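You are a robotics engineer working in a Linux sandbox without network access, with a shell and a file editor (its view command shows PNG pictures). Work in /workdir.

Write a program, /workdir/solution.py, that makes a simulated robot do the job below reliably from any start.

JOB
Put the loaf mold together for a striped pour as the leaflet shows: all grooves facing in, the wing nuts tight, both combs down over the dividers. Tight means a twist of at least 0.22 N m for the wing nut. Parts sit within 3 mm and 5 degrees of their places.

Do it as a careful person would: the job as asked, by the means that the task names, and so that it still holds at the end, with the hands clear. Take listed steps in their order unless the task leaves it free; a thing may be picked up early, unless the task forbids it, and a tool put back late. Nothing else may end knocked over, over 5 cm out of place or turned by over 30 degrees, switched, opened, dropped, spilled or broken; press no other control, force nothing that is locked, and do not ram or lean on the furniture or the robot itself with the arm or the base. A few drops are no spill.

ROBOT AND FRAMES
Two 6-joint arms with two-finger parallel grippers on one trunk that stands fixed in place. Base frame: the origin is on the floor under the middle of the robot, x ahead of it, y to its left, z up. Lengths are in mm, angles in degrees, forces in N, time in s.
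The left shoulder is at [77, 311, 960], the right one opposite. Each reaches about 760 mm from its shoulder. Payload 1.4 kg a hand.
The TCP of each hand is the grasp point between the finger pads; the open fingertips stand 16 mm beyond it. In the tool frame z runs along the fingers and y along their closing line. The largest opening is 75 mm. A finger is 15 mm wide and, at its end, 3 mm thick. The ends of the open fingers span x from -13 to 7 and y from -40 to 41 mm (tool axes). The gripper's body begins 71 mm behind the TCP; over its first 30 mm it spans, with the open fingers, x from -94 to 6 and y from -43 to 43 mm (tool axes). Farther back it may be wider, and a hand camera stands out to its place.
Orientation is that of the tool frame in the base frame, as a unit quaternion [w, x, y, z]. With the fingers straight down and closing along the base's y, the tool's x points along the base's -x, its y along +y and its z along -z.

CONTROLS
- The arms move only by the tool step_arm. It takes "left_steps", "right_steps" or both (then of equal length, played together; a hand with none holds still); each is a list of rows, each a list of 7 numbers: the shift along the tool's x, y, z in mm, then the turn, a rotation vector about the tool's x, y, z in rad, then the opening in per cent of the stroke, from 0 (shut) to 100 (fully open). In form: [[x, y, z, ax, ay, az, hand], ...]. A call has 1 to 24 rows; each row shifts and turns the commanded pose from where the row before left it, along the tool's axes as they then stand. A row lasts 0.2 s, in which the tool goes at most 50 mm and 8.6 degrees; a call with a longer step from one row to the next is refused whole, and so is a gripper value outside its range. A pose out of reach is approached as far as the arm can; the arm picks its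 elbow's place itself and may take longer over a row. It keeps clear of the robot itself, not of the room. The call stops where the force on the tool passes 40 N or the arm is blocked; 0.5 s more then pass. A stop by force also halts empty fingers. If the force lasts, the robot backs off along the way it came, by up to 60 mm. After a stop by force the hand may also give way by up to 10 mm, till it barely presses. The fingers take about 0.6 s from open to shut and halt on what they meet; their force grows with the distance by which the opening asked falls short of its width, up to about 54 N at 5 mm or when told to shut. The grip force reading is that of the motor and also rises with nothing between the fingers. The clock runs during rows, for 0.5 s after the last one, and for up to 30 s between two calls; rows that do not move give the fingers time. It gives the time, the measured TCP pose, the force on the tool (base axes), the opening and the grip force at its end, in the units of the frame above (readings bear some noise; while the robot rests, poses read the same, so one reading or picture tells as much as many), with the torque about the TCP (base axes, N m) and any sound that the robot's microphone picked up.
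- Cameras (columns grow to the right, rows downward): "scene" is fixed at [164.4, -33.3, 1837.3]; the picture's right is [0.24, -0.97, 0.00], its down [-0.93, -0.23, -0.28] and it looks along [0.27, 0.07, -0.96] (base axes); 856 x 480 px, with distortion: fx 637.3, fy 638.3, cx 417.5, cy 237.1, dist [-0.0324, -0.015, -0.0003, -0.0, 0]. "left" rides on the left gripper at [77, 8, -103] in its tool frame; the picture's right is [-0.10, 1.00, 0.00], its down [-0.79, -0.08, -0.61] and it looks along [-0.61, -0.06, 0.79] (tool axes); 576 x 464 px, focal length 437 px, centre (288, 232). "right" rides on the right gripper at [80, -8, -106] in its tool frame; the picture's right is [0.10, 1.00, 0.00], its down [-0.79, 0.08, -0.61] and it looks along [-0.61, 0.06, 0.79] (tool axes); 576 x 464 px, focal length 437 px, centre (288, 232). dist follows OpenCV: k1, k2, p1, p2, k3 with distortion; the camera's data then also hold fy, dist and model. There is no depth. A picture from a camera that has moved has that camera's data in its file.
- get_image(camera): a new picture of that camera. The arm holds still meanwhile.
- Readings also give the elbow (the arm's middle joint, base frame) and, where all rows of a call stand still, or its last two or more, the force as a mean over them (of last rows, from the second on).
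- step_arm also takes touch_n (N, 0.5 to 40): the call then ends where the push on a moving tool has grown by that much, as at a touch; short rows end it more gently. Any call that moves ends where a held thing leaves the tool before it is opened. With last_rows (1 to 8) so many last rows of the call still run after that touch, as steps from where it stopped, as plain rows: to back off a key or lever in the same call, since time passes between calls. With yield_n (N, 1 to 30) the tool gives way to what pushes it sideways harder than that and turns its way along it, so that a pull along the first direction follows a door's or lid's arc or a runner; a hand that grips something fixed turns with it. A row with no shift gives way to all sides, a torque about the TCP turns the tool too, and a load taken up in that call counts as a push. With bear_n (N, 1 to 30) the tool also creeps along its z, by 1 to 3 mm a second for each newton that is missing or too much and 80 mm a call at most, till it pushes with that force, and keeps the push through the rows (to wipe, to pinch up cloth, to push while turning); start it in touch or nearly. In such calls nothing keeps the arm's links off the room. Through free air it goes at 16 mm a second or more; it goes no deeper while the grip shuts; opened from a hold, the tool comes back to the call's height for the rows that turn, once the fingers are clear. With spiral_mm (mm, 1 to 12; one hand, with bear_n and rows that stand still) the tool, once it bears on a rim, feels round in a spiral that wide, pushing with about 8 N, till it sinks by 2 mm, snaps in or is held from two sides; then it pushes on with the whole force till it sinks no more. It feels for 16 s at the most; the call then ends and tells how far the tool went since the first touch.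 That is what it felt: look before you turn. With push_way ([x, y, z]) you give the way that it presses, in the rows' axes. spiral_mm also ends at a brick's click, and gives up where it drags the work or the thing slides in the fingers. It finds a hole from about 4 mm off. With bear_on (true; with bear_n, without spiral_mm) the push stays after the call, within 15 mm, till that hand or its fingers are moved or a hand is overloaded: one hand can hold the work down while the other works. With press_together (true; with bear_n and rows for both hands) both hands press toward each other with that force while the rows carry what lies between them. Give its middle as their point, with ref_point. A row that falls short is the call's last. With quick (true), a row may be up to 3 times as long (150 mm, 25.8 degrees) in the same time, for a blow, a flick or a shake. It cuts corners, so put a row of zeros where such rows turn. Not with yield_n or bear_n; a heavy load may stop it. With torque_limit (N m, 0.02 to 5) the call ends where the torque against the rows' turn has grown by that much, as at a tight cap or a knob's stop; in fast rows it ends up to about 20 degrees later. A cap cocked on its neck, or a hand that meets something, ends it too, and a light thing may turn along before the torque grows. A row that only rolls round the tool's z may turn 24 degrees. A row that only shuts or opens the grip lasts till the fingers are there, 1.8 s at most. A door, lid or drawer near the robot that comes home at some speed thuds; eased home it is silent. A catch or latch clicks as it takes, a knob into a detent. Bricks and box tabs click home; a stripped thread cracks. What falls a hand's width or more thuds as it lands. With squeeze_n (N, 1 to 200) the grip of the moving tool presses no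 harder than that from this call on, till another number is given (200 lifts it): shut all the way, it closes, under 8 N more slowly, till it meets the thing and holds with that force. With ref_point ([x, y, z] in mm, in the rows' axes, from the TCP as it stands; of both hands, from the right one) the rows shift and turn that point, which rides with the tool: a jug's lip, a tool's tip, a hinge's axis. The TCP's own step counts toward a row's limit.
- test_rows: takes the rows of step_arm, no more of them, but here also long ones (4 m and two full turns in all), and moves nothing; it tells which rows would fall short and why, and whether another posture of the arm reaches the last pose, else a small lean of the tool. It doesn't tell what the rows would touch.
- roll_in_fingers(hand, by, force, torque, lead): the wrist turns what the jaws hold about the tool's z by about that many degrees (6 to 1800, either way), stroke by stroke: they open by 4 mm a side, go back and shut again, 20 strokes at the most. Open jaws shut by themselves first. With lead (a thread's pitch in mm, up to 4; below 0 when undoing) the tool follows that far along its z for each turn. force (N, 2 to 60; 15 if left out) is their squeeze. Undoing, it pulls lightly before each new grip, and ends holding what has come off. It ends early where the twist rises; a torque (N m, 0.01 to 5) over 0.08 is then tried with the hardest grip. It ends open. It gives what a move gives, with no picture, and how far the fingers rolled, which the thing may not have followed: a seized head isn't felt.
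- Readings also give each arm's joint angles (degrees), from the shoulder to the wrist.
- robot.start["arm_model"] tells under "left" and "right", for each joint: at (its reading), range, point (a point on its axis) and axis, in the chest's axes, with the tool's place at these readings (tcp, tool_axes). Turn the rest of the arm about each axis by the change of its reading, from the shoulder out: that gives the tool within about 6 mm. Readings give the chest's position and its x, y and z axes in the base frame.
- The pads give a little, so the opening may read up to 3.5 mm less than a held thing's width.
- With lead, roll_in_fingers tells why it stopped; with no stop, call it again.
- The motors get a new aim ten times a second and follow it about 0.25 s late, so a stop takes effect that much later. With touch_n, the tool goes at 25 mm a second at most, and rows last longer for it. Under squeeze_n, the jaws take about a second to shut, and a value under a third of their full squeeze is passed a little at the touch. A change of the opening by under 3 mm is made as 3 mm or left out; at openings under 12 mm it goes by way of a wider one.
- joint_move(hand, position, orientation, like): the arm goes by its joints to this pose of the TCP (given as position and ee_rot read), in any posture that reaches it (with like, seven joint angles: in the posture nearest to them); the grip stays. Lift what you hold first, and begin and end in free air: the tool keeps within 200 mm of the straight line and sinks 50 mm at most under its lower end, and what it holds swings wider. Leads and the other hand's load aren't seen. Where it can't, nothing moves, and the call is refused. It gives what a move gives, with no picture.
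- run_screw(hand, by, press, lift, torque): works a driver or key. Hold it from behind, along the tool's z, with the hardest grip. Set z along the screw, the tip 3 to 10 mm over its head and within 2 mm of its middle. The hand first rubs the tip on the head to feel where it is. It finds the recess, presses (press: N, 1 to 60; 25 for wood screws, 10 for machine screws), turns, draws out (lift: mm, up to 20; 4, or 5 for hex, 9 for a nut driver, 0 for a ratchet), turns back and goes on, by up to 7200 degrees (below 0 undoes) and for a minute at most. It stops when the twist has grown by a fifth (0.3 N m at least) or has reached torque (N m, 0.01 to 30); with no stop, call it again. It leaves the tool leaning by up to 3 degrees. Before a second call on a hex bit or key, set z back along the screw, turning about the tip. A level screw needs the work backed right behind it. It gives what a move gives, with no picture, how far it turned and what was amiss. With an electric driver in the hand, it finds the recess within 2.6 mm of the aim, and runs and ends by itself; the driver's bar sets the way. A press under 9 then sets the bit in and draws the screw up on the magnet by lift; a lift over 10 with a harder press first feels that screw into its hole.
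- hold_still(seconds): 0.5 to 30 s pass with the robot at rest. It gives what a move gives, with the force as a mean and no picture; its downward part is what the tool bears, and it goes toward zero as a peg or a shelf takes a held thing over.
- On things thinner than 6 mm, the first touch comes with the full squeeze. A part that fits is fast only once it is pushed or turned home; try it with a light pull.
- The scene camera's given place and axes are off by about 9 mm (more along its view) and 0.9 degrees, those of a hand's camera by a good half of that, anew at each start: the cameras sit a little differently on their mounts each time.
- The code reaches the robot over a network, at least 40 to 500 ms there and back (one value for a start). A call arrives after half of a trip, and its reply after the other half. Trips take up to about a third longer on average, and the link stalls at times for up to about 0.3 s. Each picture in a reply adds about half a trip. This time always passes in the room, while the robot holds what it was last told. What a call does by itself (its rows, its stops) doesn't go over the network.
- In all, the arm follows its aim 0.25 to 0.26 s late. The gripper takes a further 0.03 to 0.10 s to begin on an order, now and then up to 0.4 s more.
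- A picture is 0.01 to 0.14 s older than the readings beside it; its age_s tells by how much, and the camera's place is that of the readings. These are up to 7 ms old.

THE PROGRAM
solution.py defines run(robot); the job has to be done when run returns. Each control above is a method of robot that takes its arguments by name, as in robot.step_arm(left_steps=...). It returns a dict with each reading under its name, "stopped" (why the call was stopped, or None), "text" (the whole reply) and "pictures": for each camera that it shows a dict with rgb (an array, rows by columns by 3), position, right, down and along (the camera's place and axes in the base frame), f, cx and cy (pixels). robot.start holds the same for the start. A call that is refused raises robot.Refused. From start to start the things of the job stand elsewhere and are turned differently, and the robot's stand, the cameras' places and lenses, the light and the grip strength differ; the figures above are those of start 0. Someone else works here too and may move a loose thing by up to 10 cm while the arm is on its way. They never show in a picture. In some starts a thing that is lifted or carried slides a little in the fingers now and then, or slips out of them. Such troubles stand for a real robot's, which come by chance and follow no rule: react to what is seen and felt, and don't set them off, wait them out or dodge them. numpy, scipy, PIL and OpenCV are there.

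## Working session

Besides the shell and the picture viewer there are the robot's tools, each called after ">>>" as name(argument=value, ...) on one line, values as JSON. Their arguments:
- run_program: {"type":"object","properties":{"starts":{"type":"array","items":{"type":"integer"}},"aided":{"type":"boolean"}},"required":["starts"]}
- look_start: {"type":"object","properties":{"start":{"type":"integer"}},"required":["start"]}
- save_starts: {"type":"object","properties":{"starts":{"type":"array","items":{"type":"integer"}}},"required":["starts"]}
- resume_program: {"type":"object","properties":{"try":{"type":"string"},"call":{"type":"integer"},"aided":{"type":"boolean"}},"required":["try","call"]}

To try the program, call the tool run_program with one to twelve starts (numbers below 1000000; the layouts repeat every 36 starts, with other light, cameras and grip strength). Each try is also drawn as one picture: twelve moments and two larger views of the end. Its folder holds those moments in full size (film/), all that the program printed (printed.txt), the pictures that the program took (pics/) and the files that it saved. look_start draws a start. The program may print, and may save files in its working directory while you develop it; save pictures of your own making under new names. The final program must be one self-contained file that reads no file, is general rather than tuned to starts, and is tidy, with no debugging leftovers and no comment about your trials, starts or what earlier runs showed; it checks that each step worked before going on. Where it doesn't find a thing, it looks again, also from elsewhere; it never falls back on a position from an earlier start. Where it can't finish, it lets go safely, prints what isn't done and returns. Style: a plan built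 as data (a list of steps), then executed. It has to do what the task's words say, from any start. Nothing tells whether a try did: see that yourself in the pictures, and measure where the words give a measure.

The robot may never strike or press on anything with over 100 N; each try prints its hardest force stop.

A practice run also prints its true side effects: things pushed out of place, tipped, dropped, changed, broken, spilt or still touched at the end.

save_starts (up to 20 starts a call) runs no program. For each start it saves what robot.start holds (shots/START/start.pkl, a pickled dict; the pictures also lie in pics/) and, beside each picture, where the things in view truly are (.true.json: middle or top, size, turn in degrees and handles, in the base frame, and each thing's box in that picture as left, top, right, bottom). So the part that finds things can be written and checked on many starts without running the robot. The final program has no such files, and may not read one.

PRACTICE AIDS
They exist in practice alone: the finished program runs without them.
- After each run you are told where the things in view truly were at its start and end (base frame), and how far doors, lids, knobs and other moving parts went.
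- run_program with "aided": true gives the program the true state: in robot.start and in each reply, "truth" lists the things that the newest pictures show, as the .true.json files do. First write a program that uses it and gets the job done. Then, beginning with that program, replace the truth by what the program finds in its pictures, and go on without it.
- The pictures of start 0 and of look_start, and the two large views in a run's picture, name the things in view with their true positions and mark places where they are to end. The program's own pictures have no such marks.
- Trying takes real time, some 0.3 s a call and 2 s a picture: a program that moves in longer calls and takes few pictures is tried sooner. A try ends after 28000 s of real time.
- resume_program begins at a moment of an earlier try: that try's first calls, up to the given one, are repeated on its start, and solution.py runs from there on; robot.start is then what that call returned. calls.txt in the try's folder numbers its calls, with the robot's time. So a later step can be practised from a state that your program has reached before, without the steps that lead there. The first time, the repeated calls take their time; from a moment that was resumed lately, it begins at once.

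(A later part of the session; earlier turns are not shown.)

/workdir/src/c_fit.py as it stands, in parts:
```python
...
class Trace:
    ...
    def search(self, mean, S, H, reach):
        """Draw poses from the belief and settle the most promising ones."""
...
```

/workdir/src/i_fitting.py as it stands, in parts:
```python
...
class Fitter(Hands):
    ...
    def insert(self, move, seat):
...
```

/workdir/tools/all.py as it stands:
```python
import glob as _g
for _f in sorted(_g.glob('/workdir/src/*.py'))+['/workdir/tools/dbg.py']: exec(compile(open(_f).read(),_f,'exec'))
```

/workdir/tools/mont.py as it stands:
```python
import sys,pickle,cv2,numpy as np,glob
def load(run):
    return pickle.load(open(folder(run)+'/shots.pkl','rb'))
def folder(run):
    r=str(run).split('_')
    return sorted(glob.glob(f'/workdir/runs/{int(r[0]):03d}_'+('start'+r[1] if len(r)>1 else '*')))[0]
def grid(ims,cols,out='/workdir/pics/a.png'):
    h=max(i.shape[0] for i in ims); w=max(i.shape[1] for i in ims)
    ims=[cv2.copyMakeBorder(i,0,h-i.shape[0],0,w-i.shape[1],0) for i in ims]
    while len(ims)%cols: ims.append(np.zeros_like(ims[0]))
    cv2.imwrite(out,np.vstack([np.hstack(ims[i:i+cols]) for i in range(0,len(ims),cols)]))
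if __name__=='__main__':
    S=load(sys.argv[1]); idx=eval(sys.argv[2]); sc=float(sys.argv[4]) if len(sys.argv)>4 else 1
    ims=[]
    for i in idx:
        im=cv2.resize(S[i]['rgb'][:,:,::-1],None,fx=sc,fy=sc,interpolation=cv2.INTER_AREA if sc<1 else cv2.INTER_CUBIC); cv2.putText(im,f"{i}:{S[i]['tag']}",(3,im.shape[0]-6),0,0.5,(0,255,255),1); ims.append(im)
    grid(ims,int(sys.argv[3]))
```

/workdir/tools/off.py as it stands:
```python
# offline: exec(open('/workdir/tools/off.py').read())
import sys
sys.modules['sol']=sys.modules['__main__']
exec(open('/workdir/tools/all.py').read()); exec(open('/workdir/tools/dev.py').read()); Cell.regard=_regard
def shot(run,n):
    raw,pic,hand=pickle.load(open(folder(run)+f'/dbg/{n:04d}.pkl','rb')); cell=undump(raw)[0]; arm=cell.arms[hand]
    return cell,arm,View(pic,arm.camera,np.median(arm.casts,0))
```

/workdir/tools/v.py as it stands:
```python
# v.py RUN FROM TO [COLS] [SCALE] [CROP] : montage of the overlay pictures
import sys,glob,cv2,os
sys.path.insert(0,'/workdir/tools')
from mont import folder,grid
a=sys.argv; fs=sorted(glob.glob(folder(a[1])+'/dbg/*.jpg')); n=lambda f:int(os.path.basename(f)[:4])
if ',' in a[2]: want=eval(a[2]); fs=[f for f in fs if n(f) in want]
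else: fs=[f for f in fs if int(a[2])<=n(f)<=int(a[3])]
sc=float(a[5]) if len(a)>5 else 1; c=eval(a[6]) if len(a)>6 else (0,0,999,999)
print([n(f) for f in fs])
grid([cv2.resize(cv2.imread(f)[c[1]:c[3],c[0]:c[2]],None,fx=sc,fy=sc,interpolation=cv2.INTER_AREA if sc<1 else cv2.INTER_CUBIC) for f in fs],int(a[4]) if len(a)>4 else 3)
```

```bash
cd /workdir; tools/n 29_108 60 72 130; tools/n 29_108 395 420 130; python tools/v.py 29_108 '66,67,68,69,70,157,158,159,165,166,167,410,411,412,413,414' 0 3 0.9
```

```text
[62] cover ['nut']
[64] examine nut [ 627.22 -195.76 761.6 ]
[67] examine nut [ 627.84 -194.99 761.6 ]
[70] cover ['nut']
[72] examine nut [805.44 75.82 761.6 ]
[395] TROUBLE cannot find every nut
[395] RECOVER cannot find every nut []
[407] cover ['nut']
[409] examine nut [ 943.8 -508.63 761.6 ]
[412] examine nut [ 626.7 -195.61 761.6 ]
[414] found nut [ 629.85 -186.54 746.72] 68 -0.04 0.93 36 2
[414] examine nut [ 629.85 -186.54 748.72]
[417] REPORT [off 11] plate:0/0F +leaflet[759. 135.] table 262.5,-542.5
[417] STEP 1 stand up the wing nuts cpu 270
[417] TAKE nut right [ 481.68 -353.37 747.65] lean 14 [-0.01 -1. -0.02] 11.5
[67, 70, 159, 167, 412, 414]
```

View /workdir/pics/a.png

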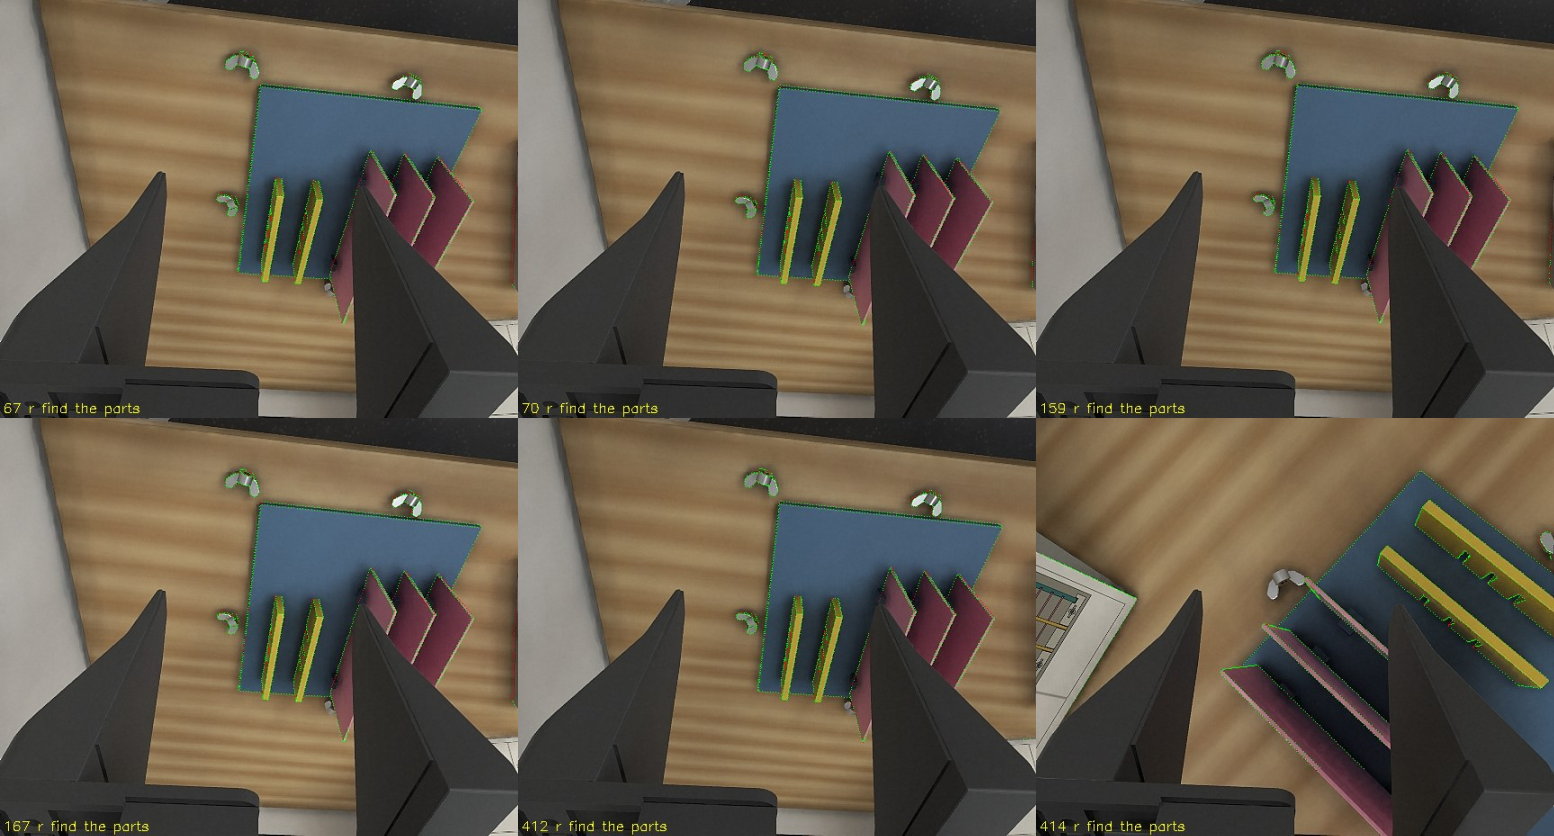

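```bash
cd /workdir; tools/n 29_110 134 345 170 | grep -v "votes\|follow" | head -70
```

```text
[134] STEP 2 draw the base within reach cpu 82
[134] TOW [11.47 52.91 0.04 -0.01 0. -6. ] [ 0. 0. 0. -0. 0. 0.] [(array([ 78., -61.]), 0, 11), (array([-78., 61.]), 0, 11)]
[146] towed [-2.01 -9.32 -0. 0.04 0.1 -0.39] p[420. 223.4 828.4] aim-read[-8. -0.1 3.7] F[ 3.1 0.2 -0.4] M[-0.01 0.07 0.01] gap 5.8 g 21.8 p[311.9 54.9 827.3] aim-read[-8
[147] towed [ 0.05 0.08 -0. 0.04 0.1 0.13] p[409.5 225.1 828.1] aim-read[-7.4 0.2 4.1] F[ 3.4 0. -1.7] M[-0.06 0.1 0. ] gap 5.8 g 21.1 p[303.3 55.9 827.5] aim-read[-9.9 0
[152] base [ 0.31 -1.33 -0.09 0.01 -0.06 1.04]
[152] STEP 3 stand up the remaining wing nuts cpu 85
[152] SWEEP nut [ 271.58 -294.94 746.65] [ 250.1 -288.83 751.42]
[152] TAKE nut right [ 271.58 -294.94 746.65] lean 10 [-0.01 -0.87 0.5 ] 9.0
[161] at grip [ 0.82 -1.49 -0.23 0.03 0.04 0.21]
[162] swept [-0.44 -4.23 -0.05 0.53 0.22 -0.16] p[ 284.6 -293.3 760.4] aim-read[-3.6 -1.8 0.3] F[-0.1 -0.1 0.4] M[0.02 0.04 0.02] gap 9.4 g 0.1 
[166] SWEEP nut [ 261.37 -296.55 746.86] [ 333.89 -321.81 749.88]
[166] TAKE nut right [ 261.37 -296.55 746.86] lean 13 [ 0.26 -0.91 0.31] 9.0
[176] at grip [ 0.49 -0.48 -0.23 0.11 0.35 0.16]
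[177] swept [ 7.52 -9.76 1.21 -3.07 2.05 3.62] p[ 290.9 -310.9 760.9] aim-read[12.8 -4.5 -3.2] F[-1.9 1.3 1. ] M[ 0.01 0. -0.01] gap 9.4 g 0.0 
[181] TROUBLE lost sight of a nut
[181] RECOVER lost sight of a nut ['nut']
[185] cover ['nut']
[187] dropped board [ 382.71 -159.23 744.04]
[187] found nut [ 303.35 -314.12 765.92] 18 -0.08 1.0 40 1
[187] examine board [ 329.25 -201.44 756. ]
[189] dropped comb [ 423.37 -244.07 767.71]
[189] dropped nut [ 303.37 -314.13 765.92]
[189] found comb [ 470.26 -243.22 765.85] -171 1.0 0.97 112 1
[189] found board [ 415.73 -165.24 744.06] 9 1.0 0.97 129 12
[189] found nut [ 310.98 -315.12 746.04] -166 -0.03 0.93 30 3
[189] examine comb [ 470.06 -243.24 767.22]
[191] dropped comb [ 422.74 -200.09 767.19]
[191] found comb [ 461.5 -197.95 767.53] -171 1.0 0.97 119 0
[191] examine nut [ 310.86 -314.89 748.05]
[193] TAKE nut right [ 310.86 -314.19 747.57] lean 0 [0.24 0.97 0.03] 11.5
[200] at grip [-0.42 0.28 -0.09 -0.07 -0.03 -0.2 ]
[202] shut p[ 310.9 -309.6 765. ] aim-read[-3.8 -0.7 -2.3] F[ 0.7 -0.4 0.1] M[ 0. 0.06 -0.03] gap 8.3 g 34.3 
[203] lifted p[ 312.1 -310.1 809.7] aim-read[ 1.4 -0.6 2.4] F[ 0.3 -0.1 -0.5] M[ 0.01 -0.01 -0.03] gap 8.3 g 34.0 
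[204] in hand [-1.14 -0.69 0.05 -0.23 -0.87 3.39]
[204] PUT nut [ 358.5 -351.94 747.5 ]
[208] down [-0.71 -0.4 -0.28 -0.07 0.14 0.12] p[ 354.2 -353.8 763.6] aim-read[-1.1 1. -4. ] F[ 0.3 -1. 2.9] M[-0.01 0.03 0.02] gap 8.3 g 34.5 
[212] TAKE nut right [ 348.87 -351.58 747.16] lean 28 [-0.28 0.96 0.05] 35.0
[219] at grip [ 0.47 0.56 0.24 -0.24 0.09 0.01]
[221] shut p[ 341.6 -353.2 756.9] aim-read[-2.4 0.2 -1.6] F[-0.6 0.6 2.2] M[0.06 0. 0.01] gap 33.8 g 14.7 
[222] lifted p[ 342.1 -353.6 801.3] aim-read[ 1.8 -0.6 2.8] F[ 0.1 -0.3 -0.2] M[-0.01 -0.02 0.01] gap 33.8 g 14.6 
[223] in hand [ 0.6 0.27 -1. 3.14 -1.59 -1.18]
[223] PUT nut [ 345.05 -253.94 748. ]
[227] down [ 0.36 0.22 -1.07 0.15 0.01 0.14] p[ 348.1 -254.8 770.7] aim-read[ 1.3 -0.4 -1.6] F[-0.5 0.4 -0.1] M[-0.01 0. 0.03] gap 33.8 g 15.2 
[231] SWEEP nut [230.83 -40.32 746.93] [248.84 -14.88 747.5 ]
[231] TAKE nut right [230.83 -40.32 746.93] lean 9 [-0.06 1. 0.06] 9.0
[240] at grip [-0.11 0.15 -0.33 0.22 0.12 -0.03]
[241] swept [ 0.49 0.26 -1.32 -0.71 3.41 0.22] p[230.8 -46.6 761. ] aim-read[-0.8 1.8 -0.1] F[ 0.1 -1. 0.5] M[ 0. 0.01 -0.01] gap 9.4 g 0.4 
[245] SWEEP nut [235.65 -23.82 745.16] [245.33 -0.85 746.6 ]
[245] TAKE nut right [235.65 -23.82 745.16] lean 4 [-0.33 0.93 0.15] 9.0
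[254] at grip [-0.81 0.01 -0.96 0.08 -0.33 0.05]
[255] swept [ 3.86 -0.21 -3.81 -3.8 2.09 -0.11] p[236.9 -32.2 763. ] aim-read[-1.2 3.5 -3.1] F[-1. -1. 0.2] M[ 0. 0. -0.04] gap 9.4 g 0.1 
[259] TAKE nut right [230.87 -17.41 742.86] lean 21 [-0.41 0.91 0.01] 11.5
[266] at grip [-0.11 0.11 -0.89 -0.06 -0.23 0.36]
[268] shut p[237.1 -18.9 762.1] aim-read[-0.7 -2.4 -1.9] F[-0.5 -0.2 -0.2] M[0.02 0. 0.06] gap 8.3 g 33.1 
[269] lifted p[237.4 -18.4 807.5] aim-read[2. 0.9 2.8] F[ 0.9 0.3 -0.7] M[-0.01 -0.01 0.03] gap 8.3 g 34.0 
[270] in hand [-0.35 -0.46 0. -0.07 0.22 0.46]
[270] PUT nut [ 393.46 -401.9 747.5 ]
[274] down [-1.05 1.77 0.2 0.1 0.45 0.09] p[ 390.3 -397.5 763.1] aim-read[-1.9 -1.4 -2.1] F[-0.9 1.2 1.9] M[0.01 0.04 0.02] gap 8.3 g 33.7 
[278] TAKE nut right [ 388.93 -393.48 746.59] lean 7 [0.02 1. 0.04] 11.5
[285] at grip [-0.36 1.11 0.69 -0.21 0.27 0.29]
[287] shut p[ 392.3 -397.9 761.5] aim-read[-1.5 -0.8 -0.6] F[0.2 0.7 1.5] M[ 0.02 -0.02 0. ] gap 11.9 g 19.2 
[288] lifted p[ 394.1 -398.9 805.2] aim-read[ 0.8 -1.1 3.5] F[ 2.4 0.1 -1.8] M[ 0.01 -0.02 -0.01] gap 11.9 g 19.2 
[289] in hand [ 3.23 -4.55 -0.97 -3.66 0.7 1.33]
[289] PUT nut [ 319.32 -381.46 747.5 ]
[293] down [-0.31 1.17 0.96 0.07 -0.16 0.19] p[ 313.3 -376.2 761.5] aim-read[-1.1 0.6 -2.6] F[-1.1 0.2 3.4] M[ 0.02 -0.03 0.04] gap 11.9 g 19.6 
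[297] TAKE nut right [ 315.99 -372.47 747.08] lean 20 [ 0.28 0.96 -0.02] 35.0
[304] at grip [ 0.66 -0.88 -1.71 -0.24 0.42 -0.21]
[306] shut p[ 313.1 -366.4 757.9] aim-read[-1.9 1.5 -2.9] F[-0.1 0.7 1.9] M[ 0. 0.05 -0.03] gap 33.8 g 16.0 
[307] lifted p[ 314.6 -366.3 804.6] aim-read[1.4 0.7 1.1] F[-1.1 1.2 -1.4] M[ 0. -0.01 -0.01] gap 33.8 g 15.1 
[308] in hand [ 0.53 2.6 0.55 -0.65 1.36 -1.32]
```

```bash
cd /workdir; tools/n 29_116 145 330 170 | grep -v "votes\|follow" | head -80
```

```text
[145] base [-0.9 -1.24 0.09 0.03 -0.01 -1.09]
[145] STEP 3 stand up the remaining wing nuts cpu 65
[145] SWEEP nut [ 217.03 -488.44 743.78] [ 280.76 -512.23 748.65]
[145] TAKE nut right [ 217.03 -488.44 743.78] lean 20 [0.05 0.86 0.51] 9.0
[154] at grip [-0.31 0.42 -1.11 -0.04 -0.01 -0.09]
[155] swept [ 3.82 17.5 -6.06 -5.92 1.24 2.08] p[ 241.8 -499.1 768.2] aim-read[ 13.4 -10.2 -5.4] F[-2.6 1.1 2.6] M[0.04 0.01 0.05] gap 9.9 g 0.8 
[159] TROUBLE lost sight of a nut
[159] RECOVER lost sight of a nut ['nut']
[167] cover ['nut']
[169] found nut [ 236.68 -492.71 746.67] 116 -0.02 0.92 31 3
[169] examine nut [ 236.68 -492.71 748.67]
[171] TAKE nut right [ 236.61 -492.34 747.82] lean 32 [-0.27 0.96 0.06] 35.0
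[177] blocked 0 [ 2.01 -0.64 -2.55 0.52 0.15 0.51] p[ 228.4 -495.4 757.4] aim-read[-1.3 1.4 -0.3] F[-0.2 -0.7 -0.5] M[-0.01 0.01 0.02] gap 47.7 g 0.0 stopped in row 2 (ri
[178] TROUBLE the hand is blocked at a nut
[178] RECOVER the hand is blocked at a nut []
[182] TAKE nut right [ 236.84 -492.49 746.15] lean 0 [-0.26 0.97 0.05] 11.5
[189] at grip [ 0.8 -0.39 1.37 0.14 0.35 0.18]
[191] shut p[ 239.8 -491.3 761.8] aim-read[ 0.2 0.6 -0.4] F[0.2 0.3 1.4] M[ 0.01 -0.01 -0.02] gap 11.5 g 18.0 
[192] lifted p[ 241.8 -491.7 807.4] aim-read[ 1. -0.8 2.1] F[ 0.4 -0.2 -1.1] M[ 0.04 -0.02 0.01] gap 11.5 g 17.5 
[193] in hand [-0.45 -2.68 -1.32 -3.87 -1.3 -0.47]
[193] PUT nut [ 301.12 -376.63 755.5 ]
[197] down [ 0.76 0.35 1.58 0.36 0.15 -0.61] p[ 294.9 -379.4 769.5] aim-read[ 2.7 -0.4 -2.8] F[ 0.1 -0.9 2.1] M[ 0.02 -0.04 -0.01] gap 11.5 g 17.9 
[201] TAKE nut right [ 290.2 -381.83 754.96] lean 24 [-0.28 0.96 0.02] 35.0
[208] at grip [ 0.64 0.61 -0.19 -0.35 0.29 0.01]
[210] shut p[ 285.5 -385.8 764.6] aim-read[-2.8 2. -1.4] F[-0.6 -0.9 0. ] M[-0.03 -0.03 -0.03] gap 33.9 g 14.7 
[211] lifted p[ 287.5 -387.1 802.9] aim-read[0. 0. 0.] F[ 0.5 -0.7 -0.4] M[ 0.04 0.02 -0.03] gap 3.2 g 0.1 stopped in row 5 (right hand): the held thing left the tool; th
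[211] TROUBLE lost sight of a nut
[211] RECOVER lost sight of a nut ['nut']
[216] cover ['nut']
[218] found nut [ 281.29 -388.27 760.52] 138 -0.47 0.87 45 9
[218] examine nut [ 281.29 -388.27 762.52]
[220] SWEEP nut [ 281.89 -387.56 755.1 ] [ 289.23 -461.13 759.7 ]
[220] TAKE nut right [ 281.89 -387.56 755.1 ] lean 32 [-0.11 0.87 0.48] 9.0
[229] at grip [-0.44 -0.69 -0.57 0.16 0.03 0.04]
[230] swept [-3.58 0.16 0.15 4.29 1.26 1.29] p[ 287.9 -443.1 770.2] aim-read[-2. -3.4 -3.9] F[-0.1 -0.3 -0.4] M[-0.01 -0.01 0. ] gap 9.6 g 0.0 
[234] TROUBLE lost sight of a nut
[234] RECOVER lost sight of a nut ['nut']
[238] cover ['nut']
[240] found nut [ 275.67 -439.6 744.95] 153 -0.57 0.97 38 11
[240] examine nut [ 275.67 -439.6 746.95]
[242] SWEEP nut [ 275.63 -439.14 747.73] [ 340.24 -477.95 753.38]
[242] TAKE nut right [ 275.63 -439.14 747.73] lean 10 [-0.01 0.81 0.59] 9.0
[251] at grip [-1.35 -0.95 -0.26 0.15 -0.25 0.02]
[252] swept [19.42 16.6 -1. -3.14 2.52 1.53] p[ 285.4 -454.6 760.3] aim-read[ 21.8 -14. -3.1] F[-3.9 2.8 3.7] M[-0.01 -0.04 0.04] gap 8.3 g 0.0 
[256] TROUBLE lost sight of a nut
[256] RECOVER lost sight of a nut ['nut']
[260] cover ['nut']
[262] dropped comb [ 439.59 -392.26 767.28]
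[262] dropped board [ 399.14 -306.99 744.02]
[262] found nut [ 291.92 -470.23 753.51] 147 -0.49 0.94 42 5
[262] examine board [ 357.74 -400.02 756. ]
[264] dropped comb [ 439.69 -346.95 767.33]
[264] found board [ 396.01 -302.42 744.02] 97 1.0 0.85 113 6
[264] examine comb [ 426.09 -360.74 771. ]
[266] dropped board [ 396.3 -302.5 744.01]
[266] dropped nut [ 317.18 -243.34 757.22]
[266] cover ['comb', 'board', 'nut']
[268] examine board [ 329.71 -382.39 756. ]
[271] dropped divider [ 424.08 -290.04 790.96]
[271] found board [ 397.01 -302.67 744. ] 97 1.0 0.88 119 5
[271] examine divider [ 360.78 -307.77 792. ]
[273] dropped board [ 396.95 -302.72 744. ]
[273] dropped divider [ 424.19 -249.98 790.86]
[273] dropped divider [ 424.15 -209.88 790.81]
[273] cover ['divider', 'comb', 'board', 'nut']
[275] examine comb [ 473.81 -395.59 771. ]
[277] examine divider [ 385.05 -302.87 792. ]
[279] cover ['divider', 'comb', 'board', 'nut']
[281] examine nut [ 448.92 -365.29 761.6 ]
[284] examine board [ 416.33 -372.79 756. ]
[286] cover ['divider', 'comb', 'board', 'nut']
[288] examine comb [ 476.5 -398.47 771. ]
[290] examine divider [ 460.43 -286.86 792. ]
[292] found comb [ 469.21 -399.42 766.71] 7 1.0 0.96 115 3
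[292] cover ['divider', 'comb', 'board', 'nut']
[294] examine divider [ 339.4 -274.1 792. ]
[296] found board [ 418.07 -319.71 744.11] 7 1.0 0.8 198 8
[296] found nut [ 328.65 -266.89 758.72] 99 1.0 0.9 32 5
[296] examine comb [ 415.81 -364.29 771. ]
[298] dropped board [ 418.17 -319.88 744.14]
```

```bash
cd /workdir; cat > tools/tr.py <<'E'
# tr.py GLOB PATTERN BEFORE : context of troubles
import sys,glob,re
for f in sorted(glob.glob(f'/workdir/runs/{sys.argv[1]}/notes.txt')):
    L=[re.sub(r' +',' ',re.sub(r'aim-read\[.*?\] |M\[.*?\] ','',l.strip())) for l in open(f) if 'votes' not in l]
    for i,l in enumerate(L):
        if 'TROUBLE' in l and re.search(sys.argv[2],l):
            print('#',f.split('/')[-2][-3:],l[:70]); 
            for x in L[max(0,i-int(sys.argv[3])):i]: print('   ',x[:150])
E
python tools/tr.py '029_*' 'missed' 3 | cut -c1-120
```

```text
# 109 [152] TROUBLE missed the grip on a nut
    [147] follow nut 0.18 False
    [148] at grip [0.29 0.15 0.23 0.27 0.11 0.03]
    [150] shut p[ 314.1 -158.3 757.6] F[ 0.4 -0.2 0.5] gap 0.7 g 0.0
# 109 [343] TROUBLE missed the grip on a nut
    [332] TAKE nut right [ 270.55 -519.52 747.08] lean 24 [0.35 0.93 0.06] 35.0
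    [339] at grip [ 1.24 1.33 -4.81 -0.4 0.1 -0.23]
    [341] shut p[ 263.4 -522.2 760.9] F[-0.5 0.3 4.6] gap 0.0 g 41.2
# 111 [551] TROUBLE missed the grip on a nut
    [546] follow nut 0.26 False
    [547] at grip [ 0.62 -0.49 0.31 0. 0.22 -0.05]
    [549] shut p[ 292.2 -147.9 762.8] F[ 0.8 -1.2 0.5] gap 0.5 g 0.2
# 111 [615] TROUBLE missed the grip on a nut
    [605] TAKE nut right [625.24 -39.52 746.67] lean 31 [ 0.01 1. -0.02] 11.5
    [611] at grip [-1.46 -4.34 -3.3 0.59 -0.13 -0.22]
    [613] shut p[632.1 -37.5 768.6] F[-0.8 0.1 1.2] gap 0.0 g 40.5
# 111 [632] TROUBLE missed the grip on a nut
    [627] follow nut 0.47 False
    [628] at grip [-1.32 -4.69 -0.48 1. -0.41 0.07]
    [630] shut p[624.5 -41.5 757.3] F[-0.5 -0.5 0.8] gap 0.0 g 32.8
# 112 [537] TROUBLE missed the grip on a nut
    [528] follow nut 0.95 [-1.48 -0.01 2.57 -1.05 -1.3 -0.13]
    [533] at grip [-0.81 -0.47 -1.31 -0.15 -0.41 0.03]
    [535] shut p[ 611.6 -390.3 771.5] F[-0.1 -0.3 0.2] gap 0.0 g 9.3
# 112 [552] TROUBLE missed the grip on a nut
    [541] TAKE nut right [ 608.09 -389.21 748.34] lean 29 [-0.33 0.94 0.05] 11.5
    [548] at grip [-0.54 -3.16 -2.09 0.29 0.07 -0.26]
    [550] shut p[ 613.7 -394.3 769. ] F[ 0.3 -0.4 -0.7] gap 0.0 g 33.0
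# 113 [164] TROUBLE missed the grip on a nut
    [152] TAKE nut right [ 287.34 -176.75 747.89] lean 20 [-0.38 0.93 0.01] 35.0
    [160] at grip [ 1.06 0.09 -1.21 0.11 0.31 0.08]
    [162] shut p[ 285.2 -168.5 758.3] F[ 0.7 -0.8 2. ] gap 16.3 g 15.2
# 115 [101] TROUBLE missed the grip on a nut
    [96] follow nut 0.15 False
    [97] at grip [ 0.6 0.42 -0.36 -0.12 -0.18 0.02]
    [99] shut p[ 367.3 -449. 763.1] F[ 1.2 -0.7 0.7] gap 0.0 g 7.5
# 115 [305] TROUBLE missed the grip on a nut
    [294] TAKE nut right [ 297.83 -505.52 746.85] lean 28 [-0.43 -0.9 -0.01] 35.0
    [301] at grip [-2.02 0.15 -3.13 -0.09 -0.04 -0.02]
    [303] shut p[ 295.4 -508.7 762.7] F[-0.5 -0.9 6.5] gap 22.0 g 15.9
# 116 [52] TROUBLE missed the grip on a nut
    [41] TAKE nut right [ 312.34 -485.53 748.8 ] lean 28 [-0.01 1. 0.04] 35.0
    [48] at grip [-0.22 0.94 -0.59 -0.08 0.22 -0.04]
    [50] shut p[ 320.4 -481.4 760.6] F[ 1.2 -0.3 0.5] gap 16.0 g 0.1 stopped in row 3 (right hand): the held thing left 
# 118 [98] TROUBLE missed the grip on a nut
    [93] follow nut 0.12 False
    [94] at grip [-1.42 0.08 -0.73 0.09 -0.03 0.18]
    [96] shut p[354.3 94.2 758. ] F[-0.1 0.2 0.1] gap 0.0 g 7.5
```

```bash
cd /workdir; python tools/tr.py '029_start1[01][13-59]' 'lost sight|reach' 2 | cut -c1-130; python tools/tr.py '029_start118' 'lost sight|reach' 2 | cut -c1-130;
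```

```text
# 109 [158] TROUBLE lost sight of a nut
    [158] follow nut 0.1 False
    [158] follow nut 0.11 False
# 109 [216] TROUBLE lost sight of a nut
    [211] at grip [-0.83 -0.07 0.06 0.25 -0.25 -0.09]
    [212] swept [-2.52 -1.53 1.84 1.33 -1.16 0.25] p[ 285.3 -140.4 760.7] F[0. 0.8 1.2] gap 9.6 g 0.0
# 111 [557] TROUBLE lost sight of a nut
    [557] follow nut 0.14 False
    [557] follow nut 0.19 False
# 111 [661] TROUBLE lost sight of a nut
    [661] follow nut 0.34 False
    [661] follow nut 0.26 False
# 113 [144] TROUBLE lost sight of a nut
    [144] follow nut 0.37 False
    [144] follow nut 0.39 False
# 113 [170] TROUBLE lost sight of a nut
    [170] follow nut 0.2 False
    [170] follow nut 0.42 False
# 114 [135] TROUBLE lost sight of a nut
    [131] in hand [ 0.37 0.12 0.18 -0. -1.59 0.07]
    [131] PUT nut [ 287.28 -379.51 740. ]
# 115 [107] TROUBLE lost sight of a nut
    [107] follow nut 0.14 False
    [107] follow nut 0.16 False
# 115 [198] TROUBLE lost sight of a nut
    [198] follow nut 0.45 False
    [198] follow nut 0.51 False
# 115 [239] TROUBLE lost sight of a nut
    [239] follow nut 0.35 False
    [239] follow nut 0.39 False
# 115 [263] TROUBLE lost sight of a nut
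    [263] follow nut 0.5 False
    [263] follow nut 0.57 False
# 115 [339] TROUBLE a straight move leads out of reach
    [339] follow nut 0.44 False
    [339] follow nut 0.83 [ 3.03 -0.65 5.21 -34.34 -2.22 -6.31]
# 115 [369] TROUBLE lost sight of a nut
    [369] follow nut 0.47 False
    [369] follow nut 0.39 False
# 119 [141] TROUBLE a place is out of reach
    [141] in hand [-0.5 -1.28 0.43 10.67 -1.46 -2.72]
    [141] PUT nut [ 421.18 -424.85 740. ]
# 119 [198] TROUBLE lost sight of a nut
    [197] in hand [-0.1 0.19 -0.62 1.07 0.23 0.31]
    [197] PUT nut [ 528.78 -372.29 740. ]
# 119 [242] TROUBLE lost sight of a nut
    [237] at grip [-0.79 0.11 -0.09 -0.24 0.1 0.15]
    [238] swept [ 2.77 -2.85 -4.64 -0.24 6.97 -1. ] p[ 403.9 -413.1 763.7] F[-0.6 -0.4 0.2] gap 9.8 g 0.4
# 119 [294] TROUBLE lost sight of a nut
    [294] follow nut 0.19 False
    [294] follow nut 0.57 False
# 119 [342] TROUBLE lost sight of a nut
    [334] PUT nut [ 361.29 -428.39 740. ]
    [338] down [-1.55 0.39 -0.49 -0.24 0.39 -0.03] p[ 359.9 -428.6 762.8] F[-1.3 0.2 2.6] gap 33.5 g 16.2
# 118 [108] TROUBLE lost sight of a nut
    [108] follow nut 0.07 False
    [108] follow nut 0.07 False
# 118 [161] TROUBLE lost sight of a nut
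    [159] SWEEP nut [ 385.81 -354.74 756.28] [ 324.69 -400.99 757.07]
    [159] TAKE nut right [ 385.81 -354.74 756.28] lean 37 [ 0. -1. 0.08] 9.0
```

```bash
cd /workdir; cat > tools/m <<'E'
#!/bin/bash
/workdir/tools/n $1 $2 $3 400 | grep -v "votes" | sed 's/aim-read\[[^]]*\] //; s/M\[[^]]*\] //; s/  */ /g' | cut -c1-${4:-120}
E
chmod +x tools/m; tools/m 29_113 130 215; echo; tools/m 29_115 172 380 | grep -v "examine\|lifted\|at grip\|RECOVER"
```

```text
[130] base [-8.54 -2.47 0.42 0.1 0.02 -4.9 ]
[130] STEP 3 stand up the remaining wing nuts cpu 95
[130] SWEEP nut [ 298.42 -123.15 749.53] [ 313.91 -197.44 750.24]
[130] TAKE nut right [ 298.42 -123.15 749.53] lean 0 [0.03 1. 0.07] 9.0
[139] at grip [-1.18 -0.22 -0.41 -0.12 -0.06 0.01]
[140] swept [ 0.52 0.4 -0.69 -3.47 -4.28 -0.54] p[ 301.5 -163.2 759.4] F[1.1 1. 0.3] gap 8.4 g 0.0 
[144] follow nut 0.37 False
[144] follow nut 0.39 False
[144] TROUBLE lost sight of a nut
[144] RECOVER lost sight of a nut ['nut']
[148] cover ['nut']
[150] found nut [ 287.11 -177.15 749.13] 9 -0.02 0.92 34 2
[150] examine nut [ 287.11 -177.15 751.13]
[152] TAKE nut right [ 287.34 -176.75 747.89] lean 20 [-0.38 0.93 0.01] 35.0
[160] at grip [ 1.06 0.09 -1.21 0.11 0.31 0.08]
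[162] shut p[ 285.2 -168.5 758.3] F[ 0.7 -0.8 2. ] gap 16.3 g 15.2 
[164] TROUBLE missed the grip on a nut
[164] RECOVER missed the grip on a nut []
[168] TAKE nut right [ 286.96 -176.41 747.67] lean 20 [-0.37 0.93 -0.01] 35.0
[170] follow nut 0.2 False
[170] follow nut 0.42 False
[170] TROUBLE lost sight of a nut
[170] RECOVER lost sight of a nut ['nut']
[174] cover ['nut']
[176] examine nut [ 277.47 -443.42 761.6 ]
[178] examine nut [ 279.41 -405.9 761.6 ]
[180] cover ['nut']
[182] examine nut [371.33 103.59 761.6 ]
[184] examine nut [371.33 103.59 761.6 ]
[187] cover ['nut']
[190] examine nut [417.59 2.23 761.6 ]
[193] examine nut [283.72 -32.44 761.6 ]
[195] cover ['nut']
[197] examine nut [431.19 -2.83 761.6 ]
[200] examine nut [334.69 4.33 761.6 ]
[202] cover ['nut']
[204] examine nut [334.69 4.33 761.6 ]
[206] examine nut [615.98 693.38 761.6 ]
[209] cover ['nut']
[212] examine nut [790.81 259.8 761.6 ]
[215] examine nut [790.81 259.8 761.6 ]

[172] base [ 1.46 -2.92 0.32 0.02 0.04 -0.28]
[172] STEP 3 stand up the remaining wing nuts cpu 102
[172] SWEEP nut [ 305.29 -457.94 746.8 ] [ 337.75 -476.28 751.46]
[172] TAKE nut right [ 305.29 -457.94 746.8 ] lean 13 [0.03 0.87 0.49] 9.0
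[182] swept [-0.76 0.43 0.07 -0.19 0.17 -0.09] p[ 309.7 -463.8 760.5] F[-1.2 0.1 0.4] gap 9.3 g 0.1 
[186] SWEEP nut [ 327.74 -477.37 747.42] [ 300.09 -456.95 750.6 ]
[186] TAKE nut right [ 327.74 -477.37 747.42] lean 5 [-0.21 0.92 0.33] 9.0
[188] follow nut 0.9 [ 0.39 -0.69 -1.29 -8.6 -12.62 3.95]
[194] swept [ 3.72 0.88 -8.45 -10.11 10.58 -10.2 ] p[ 324.9 -472. 767.9] F[ 1. -1.3 0.5] gap 9.0 g 0.0 
[198] follow nut 0.45 False
[198] follow nut 0.51 False
[198] TROUBLE lost sight of a nut
[202] cover ['nut']
[205] found nut [ 306.35 -475. 759.87] -31 -0.29 0.91 43 3
[207] dropped nut [ 310.07 -476.71 745.96]
[209] found nut [ 309.15 -475.51 745.12] -26 -0.49 0.96 51 7
[211] SWEEP nut [ 308.7 -475.44 747.26] [ 305.93 -505.1 751.99]
[211] TAKE nut right [ 308.7 -475.44 747.26] lean 36 [ 0.02 -0.87 0.49] 9.0
[221] swept [ 0.26 0.28 -0.57 -0.52 -2.34 1.91] p[ 308.2 -483.9 760.8] F[ 0.4 -0.1 0.8] gap 8.4 g 0.2 
[225] SWEEP nut [ 300.45 -504.19 748.63] [ 294.76 -456.62 753.42]
[225] TAKE nut right [ 300.45 -504.19 748.63] lean 30 [-0.02 -0.87 0.5 ] 9.0
[235] swept [-6.56 -5.87 1.57 0.75 -1.19 -0.67] p[ 292.7 -493.5 761.8] F[-0.4 0.2 -0.2] gap 8.7 g 0.0 
[239] follow nut 0.35 False
[239] follow nut 0.39 False
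[239] TROUBLE lost sight of a nut
[243] cover ['nut']
[245] found nut [ 298.95 -486.29 755.6 ] 149 -0.11 0.97 38 5
[247] SWEEP nut [ 301.06 -486.76 751.23] [ 308.93 -501.27 752.59]
[247] TAKE nut right [ 301.06 -486.76 751.23] lean 17 [0.5 0.86 0.14] 9.0
[257] swept [-1.83 2.42 0.45 2.26 10.42 -2.5 ] p[ 300.8 -480.1 759.2] F[1.4 2.3 2.2] gap 9.6 g 0.3 
[261] TAKE nut right [ 306.01 -501.09 751.13] lean 0 [ 0.36 0.93 -0.05] 35.0
[263] follow nut 0.5 False
[263] follow nut 0.57 False
[263] TROUBLE lost sight of a nut
[271] cover ['nut']
[273] found nut [ 300.93 -498.58 754.33] -5 -0.01 0.97 39 3
[275] TAKE nut right [ 303.53 -499.82 748.92] lean 7 [-0.24 -0.97 0.01] 11.5
[284] shut p[ 304.1 -496.3 764.8] F[ 0.2 -0.3 0.3] gap 11.3 g 20.6 
[286] in hand [ 1.43 1.01 -0.72 2.79 5.14 -1.16]
[286] PUT nut [ 309.13 -506.22 747.5 ]
[290] down [-1.16 0.42 1.43 -0.17 -0.16 -0.23] p[ 302.4 -502.5 764.7] F[-0.9 1.1 3.8] gap 11.3 g 19.8 
[294] TAKE nut right [ 297.83 -505.52 746.85] lean 28 [-0.43 -0.9 -0.01] 35.0
[303] shut p[ 295.4 -508.7 762.7] F[-0.5 -0.9 6.5] gap 22.0 g 15.9 
[305] TROUBLE missed the grip on a nut
[309] TAKE nut right [ 297.58 -503.95 747.78] lean 24 [-0.29 -0.96 -0. ] 35.0
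[312] blocked 25.0 [-57.07 30.31 -21.21 7.58 10.67 -8.39] p[ 298. -502.8 815.6] F[-0.6 0.7 1.3] gap 48.1 g 0.2 stopped i
[313] TROUBLE the hand is blocked at a nut
[321] SWEEP nut [ 296.27 -506.68 745.06] [ 342.64 -501.69 749.81]
[321] TAKE nut right [ 296.27 -506.68 745.06] lean 30 [ 0.14 -0.86 0.49] 9.0
[331] swept [ 1.04 0.12 -1.31 4.56 3.62 0.88] p[ 313.8 -500.7 762. ] F[-1.6 -0.1 0.6] gap 8.1 g 0.1 
[335] SWEEP nut [ 330.53 -501.06 743.06] [ 384.46 -508.79 747.44]
[335] TAKE nut right [ 330.53 -501.06 743.06] lean 38 [-0.44 -0.77 0.46] 9.0
[339] follow nut 0.44 False
[339] follow nut 0.83 [ 3.03 -0.65 5.21 -34.34 -2.22 -6.31]
[339] TROUBLE a straight move leads out of reach
[343] SWEEP nut [ 289.58 -385.74 749.25] [ 290.17 -419.04 752.21]
[343] TAKE nut right [ 289.58 -385.74 749.25] lean 30 [0.28 0.91 0.31] 9.0
[353] swept [-0.36 -6.28 -0.57 1.36 0.08 0.66] p[ 289.7 -400.1 763.3] F[1.1 0.2 0.9] gap 9.3 g 0.0 
[357] SWEEP nut [ 283.19 -415.95 749.18] [ 297.77 -456.85 753.5 ]
[357] TAKE nut right [ 283.19 -415.95 749.18] lean 54 [0.12 0.88 0.45] 9.0
[365] swept [ 7.34 3.29 -13.6 -2.86 3.41 -6.19] p[ 284.6 -421.9 761.4] F[-0.9 0.6 -0.1] gap 9.3 g 0.0 stopped in row 11 
[369] follow nut 0.47 False
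[369] follow nut 0.39 False
[369] TROUBLE lost sight of a nut
[373] cover ['nut']
[375] found nut [ 289.37 -442.89 746.56] -179 -0.34 0.98 28 5
[377] SWEEP nut [ 288.67 -443.02 748.14] [ 297.31 -464.84 752.36]
[377] TAKE nut right [ 288.67 -443.02 748.14] lean 6 [0.13 0.89 0.44] 9.0
```

```bash
cd /workdir; cat tools/zoom.py; for a in "29_116 47" "29_113 159" "29_115 300" "29_109 338" "29_111 610" "29_112 547"; do set -- $a; python tools/zoom.py $1 "[$2]" nut 60; cp pics/a.png /tmp/z$2.png; done; python - <<'E'
import cv2,sys
sys.path.insert(0,'/workdir/tools')
from mont import grid
grid([cv2.imread(f'/tmp/z{n}.png') for n in (47,159,300,338,610,547)],3)
E
```

```text
# zoom.py RUN '[n,..]' KIND [HALF] [COLS]: raw + overlay crops round the held/last thing of this kind
import sys; sys.path.insert(0,'/workdir/tools')
exec(open('/workdir/tools/off.py').read())
from mont import folder,grid
run,ns,kind=sys.argv[1],eval(sys.argv[2]),sys.argv[3]; h=int(sys.argv[4]) if len(sys.argv)>4 else 40
ims=[]
for n in ns:
    raw,pic,hand=pickle.load(open(folder(run)+f'/dbg/{n:04d}.pkl','rb')); cell=undump(raw)[0]; arm=cell.arms[hand]
    view=View(pic,arm.camera,np.median(arm.casts,0)); ts=cell.all(kind); t=next((t for t in ts if t.held),None) or min(ts,key=lambda t:np.linalg.norm(t.middle-arm.T[:3,3]))
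    u,v=view.project(t.middle[None])[0].astype(int); ov=cv2.imread(folder(run)+f'/dbg/{n:04d}.jpg')
    for im in (pic['rgb'][...,2::-1],ov):
        im=cv2.copyMakeBorder(np.ascontiguousarray(im),h,h,h,h,0); ims.append(cv2.resize(im[max(v,0):max(v,0)+2*h,max(u,0):max(u,0)+2*h],(240,240),interpolation=cv2.INTER_CUBIC))
grid(ims,int(sys.argv[5]) if len(sys.argv)>5 else 6)
```

View /workdir/pics/a.png

```text
read_image /workdir/pics/a.png failed: ret.returncode=1, ret.stderr=b'convert: the picture is 4320x480 pixels; each side may be at most 4096\n'
```

```bash
cd /workdir; python - <<'E'
import cv2,sys
sys.path.insert(0,'/workdir/tools')
from mont import grid
grid([cv2.imread(f'/tmp/z{n}.png')[:,:480] for n in (47,159,300,338,610,547)],3)
E
```

```text
(no output)
```

View /workdir/pics/a.png

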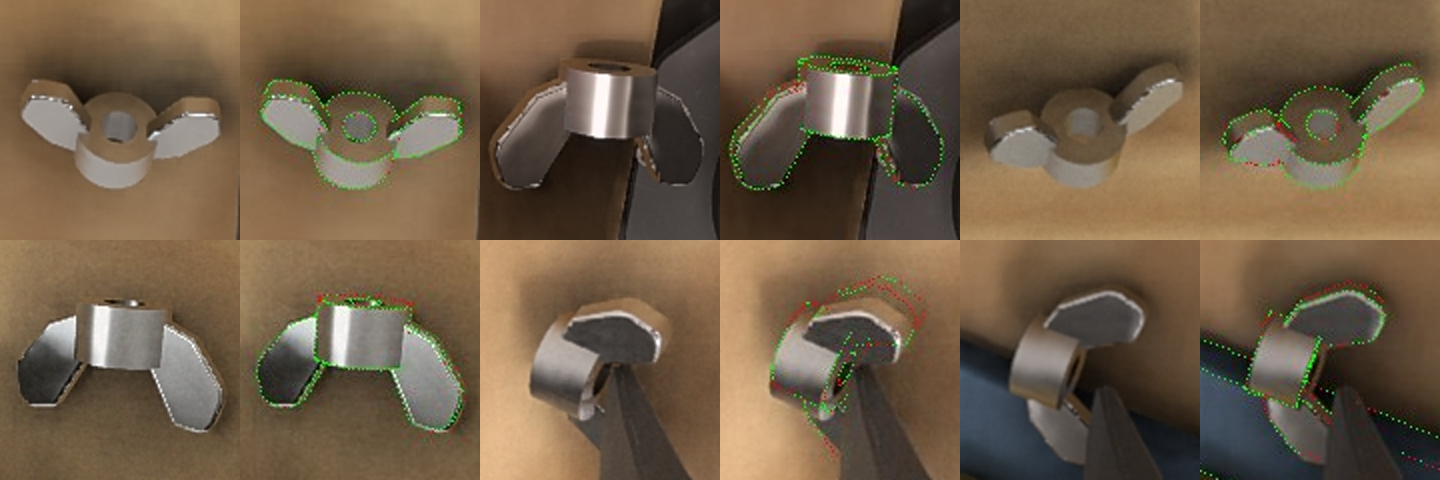

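```bash
cd /workdir; cat tools/dev.py | head -90; cat tools/off.py; grep -h "SWEEP" -A1 runs/029_start1{09,11,12,14,17,18,19}/notes.txt | grep TAKE | cut -c1-100
```

```text
# development harness: exec'd after the sources, inside module 'sol'
import os,copy,traceback
class Spy:
    def __init__(s,robot,n=0): s.r=robot; s.start=robot.start; s.Refused=robot.Refused; s.n=n; s.truth=robot.start.get('truth'); s.log=open('replies.txt','w')
    def __getattr__(s,k):
        f=getattr(s.r,k)
        def g(**a):
            s.n+=1; r=f(**a)
            if r.get('truth'): s.truth=r['truth']
            if k!='get_image':
                s.log.write(f"#{s.n} {k} { {x:(len(v) if isinstance(v,list) and x.endswith('steps') else v) for x,v in a.items()} }\n{r['text']}\n"); s.log.flush()
            return r
        return g
TAG=['']
def note(*a):
    with open('notes.txt','a') as f: print(f'[{CELL[0].robot.n}]' if CELL else '',*a,file=f)
CELL=[]
_regard=Cell.regard
def regard(self,view,*a,**k):
    raw=dump(self) if RAW else None
    m=_regard(self,view,*a,**k)
    os.makedirs('dbg',exist_ok=True); n=self.robot.n
    im=overlay(view,self.things,[(gripper_shape(a.gap),a.T) for a in self.arms.values()])
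    cv2.putText(im,f'{n} {view.camera.parent.hand[0] if view.camera.parent else "s"} {TAG[0]}',(3,im.shape[0]-6),0,0.5,(0,255,255),1)
    cv2.imwrite(f'dbg/{n:04d}.jpg',im,[1,88])
    if raw: pickle.dump((raw,view.picture,view.camera.parent.hand if view.camera.parent else 'scene'),open(f'dbg/{n:04d}.pkl','wb'))
    with open('looks.txt','a') as f:
        print(n,TAG[0],' '.join(f"{t.kind[:3]}{self.things.index(t)}:{x.support:.2f}/{x.seen:.0f}/{getattr(x,'surprise',0):.0f}{'' if x.good else '!'}" for t,x in m.items()),file=f)
    return m
Cell.regard=regard
RAW=True
_vinit=View.__init__
def vinit(self,picture,*a,**k): self.picture=picture; _vinit(self,picture,*a,**k)
View.__init__=vinit
def dump(cell,extra=None):
    fs={k:cell.__dict__.pop(k) for k,v in list(cell.__dict__.items()) if callable(v)}
    try: return dump0(cell,extra)
    finally: cell.__dict__.update(fs)
def dump0(cell,extra=None):
    r,rep=cell.robot,cell.reply; cell.robot=None; cell.reply={k:v for k,v in rep.items() if k!='pictures'}
    hs={a:a.hulls for a in cell.arms.values()}
    for a in hs: a.hulls={}
    try: return pickle.dumps((cell,extra,r.n))
    finally:
        cell.robot,cell.reply=r,rep
        for a,h in hs.items(): a.hulls=h
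def ckpt(cell,extra=None):
    os.makedirs('ckpt',exist_ok=True); open(f'ckpt/{cell.robot.n:04d}.pkl','wb').write(dump(cell,extra)); 
def undump(b):
    cell,extra,n=pickle.loads(b)
    cell.__dict__.setdefault('unseen',np.zeros((0,15))); cell.__dict__.setdefault('surveyed',not len(cell.unseen))
    if 'clips' in cell.__dict__: cell.fixtures=cell.__dict__.pop('clips')
    for a in cell.arms.values(): a.__dict__.setdefault('tries',0); a.__dict__.setdefault('squeeze',20)
    for t in cell.things:
        t.__dict__.setdefault('ends',np.zeros(2)); t.__dict__.setdefault('votes',0)
        if t.kind in SHAPES: t.shape=SHAPES[t.kind]
    return cell,extra,n
def restore(robot,run,n):
    f=folder(run)+f'/ckpt/{n:04d}.pkl'
    cell,extra,n=undump(open(f,'rb').read() if os.path.exists(f) else pickle.load(open(folder(run)+f'/dbg/{n:04d}.pkl','rb'))[0])
    cell.robot=Spy(robot,n); CELL[:]=[cell]; cell.__class__=TOP()
    for t in cell.things:
        if t.seat: t.seat=next(s for s in WALL_SEATS+PLATE_SEATS+NUT_SEATS+DIVIDER_SEATS+COMB_SEATS if s.name==t.seat.name)
    return cell,extra
def start_no(): return int(os.getcwd().split('start')[-1].split('_')[0])
def TOP():
    c=Cell
    while c.__subclasses__(): c=c.__subclasses__()[0]
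    return c
def truth_cell(robot):
    cell=TOP()(Spy(robot)); CELL[:]=[cell]
    for t in all_truth(start_no()):
        k,T=truth_pose(t)
        up=inv(frame(T[:3,:3]))
        S=spread([2,2,.3],[.1,.1,2],up) if k not in('nut',) and t['tilt']<1 else spread(2,8 if k=='nut' else 3)
        cell.add(Thing(k,T),S)
    cell.mark_clips(); cell.surveyed=True
    return cell
def report(c,s):
    out=[]; left=list(c.things); A=[];B=[]
    for t in all_truth(s):
        k,T=truth_pose(t); m=apply(T,SHAPES[k].middle)
        for x in left:
            if x.kind==k and k in('base','board','plate') and np.linalg.norm(x.middle-m)<60: A.append(m[:2]);B.append(x.middle[:2])
    A=np.array(A);B=np.array(B);a=(A-A.mean(0))@[1,1j];b=(B-B.mean(0))@[1,1j];R=turn(Z,np.degrees(np.angle((b*a.conj()).sum())));W=frame(R,[*(B.mean(0)-R[:2,:2]@A.mean(0)),0]); out.append(f'[off {np.linalg.norm(A.mean(0)-B.mean(0)):.0f}]')
    for t in all_truth(s):
        k,T=truth_pose(t); T=W@T; m=apply(T,SHAPES[k].middle)
        th=min([x for x in left if x.kind==k],key=lambda x:np.linalg.norm(x.middle-m),default=None)
        if th is None or np.linalg.norm(th.middle-m)>25: out.append(f'NO-{k}{m[:2].round()}'); continue
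        left.remove(th); d=np.linalg.norm(th.middle-m); a=min(apart(th.T,T@frame(turn(ax,180 if ax is not None else 0) if ax is not None else None))[1] for ax in (None,X,Y,Z))
# offline: exec(open('/workdir/tools/off.py').read())
import sys
sys.modules['sol']=sys.modules['__main__']
exec(open('/workdir/tools/all.py').read()); exec(open('/workdir/tools/dev.py').read()); Cell.regard=_regard
def shot(run,n):
    raw,pic,hand=pickle.load(open(folder(run)+f'/dbg/{n:04d}.pkl','rb')); cell=undump(raw)[0]; arm=cell.arms[hand]
    return cell,arm,View(pic,arm.camera,np.median(arm.casts,0))
[186] TAKE nut left [303.93 -69.06 746.54] lean 4 [0.01 0.87 0.49] 9.0
[201] TAKE nut right [ 293.03 -123.97  748.7 ] lean 24 [-0.01  0.86  0.51] 9.0
[224] TAKE nut right [ 280.08 -151.43  746.83] lean 18 [-0.   -0.86  0.51] 9.0
[238] TAKE nut right [ 274.45 -209.46  744.96] lean 10 [ 0.06 -0.87  0.5 ] 9.0
[252] TAKE nut right [ 272.87 -228.54  751.07] lean 11 [-0.   -0.94  0.35] 9.0
[266] TAKE nut right [ 266.92 -270.68  750.13] lean 9 [-0.1  -0.88  0.47] 9.0
[280] TAKE nut right [ 409.25 -235.35  747.86] lean 21 [0.29 0.96 0.06] 9.0
[658] TAKE nut right [629.82 -38.38 743.38] lean 37 [-0.06  0.88  0.48] 9.0
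[575] TAKE nut right [ 611.16 -391.5   747.05] lean 36 [-0.26  0.96  0.13] 9.0
[187] TAKE nut left [271.54 -79.71 747.34] lean 35 [0.03 0.87 0.5 ] 9.0
[174] TAKE nut right [ 324.64 -241.26  756.55] lean 1 [0.01 0.99 0.14] 9.0
[159] TAKE nut right [ 385.81 -354.74  756.28] lean 37 [ 0.   -1.    0.08] 9.0
[228] TAKE nut right [ 403.27 -407.52  747.91] lean 6 [0.13 0.87 0.48] 9.0
[266] TAKE nut right [ 411.9  -423.7   745.04] lean 22 [0.23 0.85 0.48] 9.0
[280] TAKE nut right [ 457.92 -416.13  741.53] lean 49 [-0.2   0.81  0.55] 9.0
```

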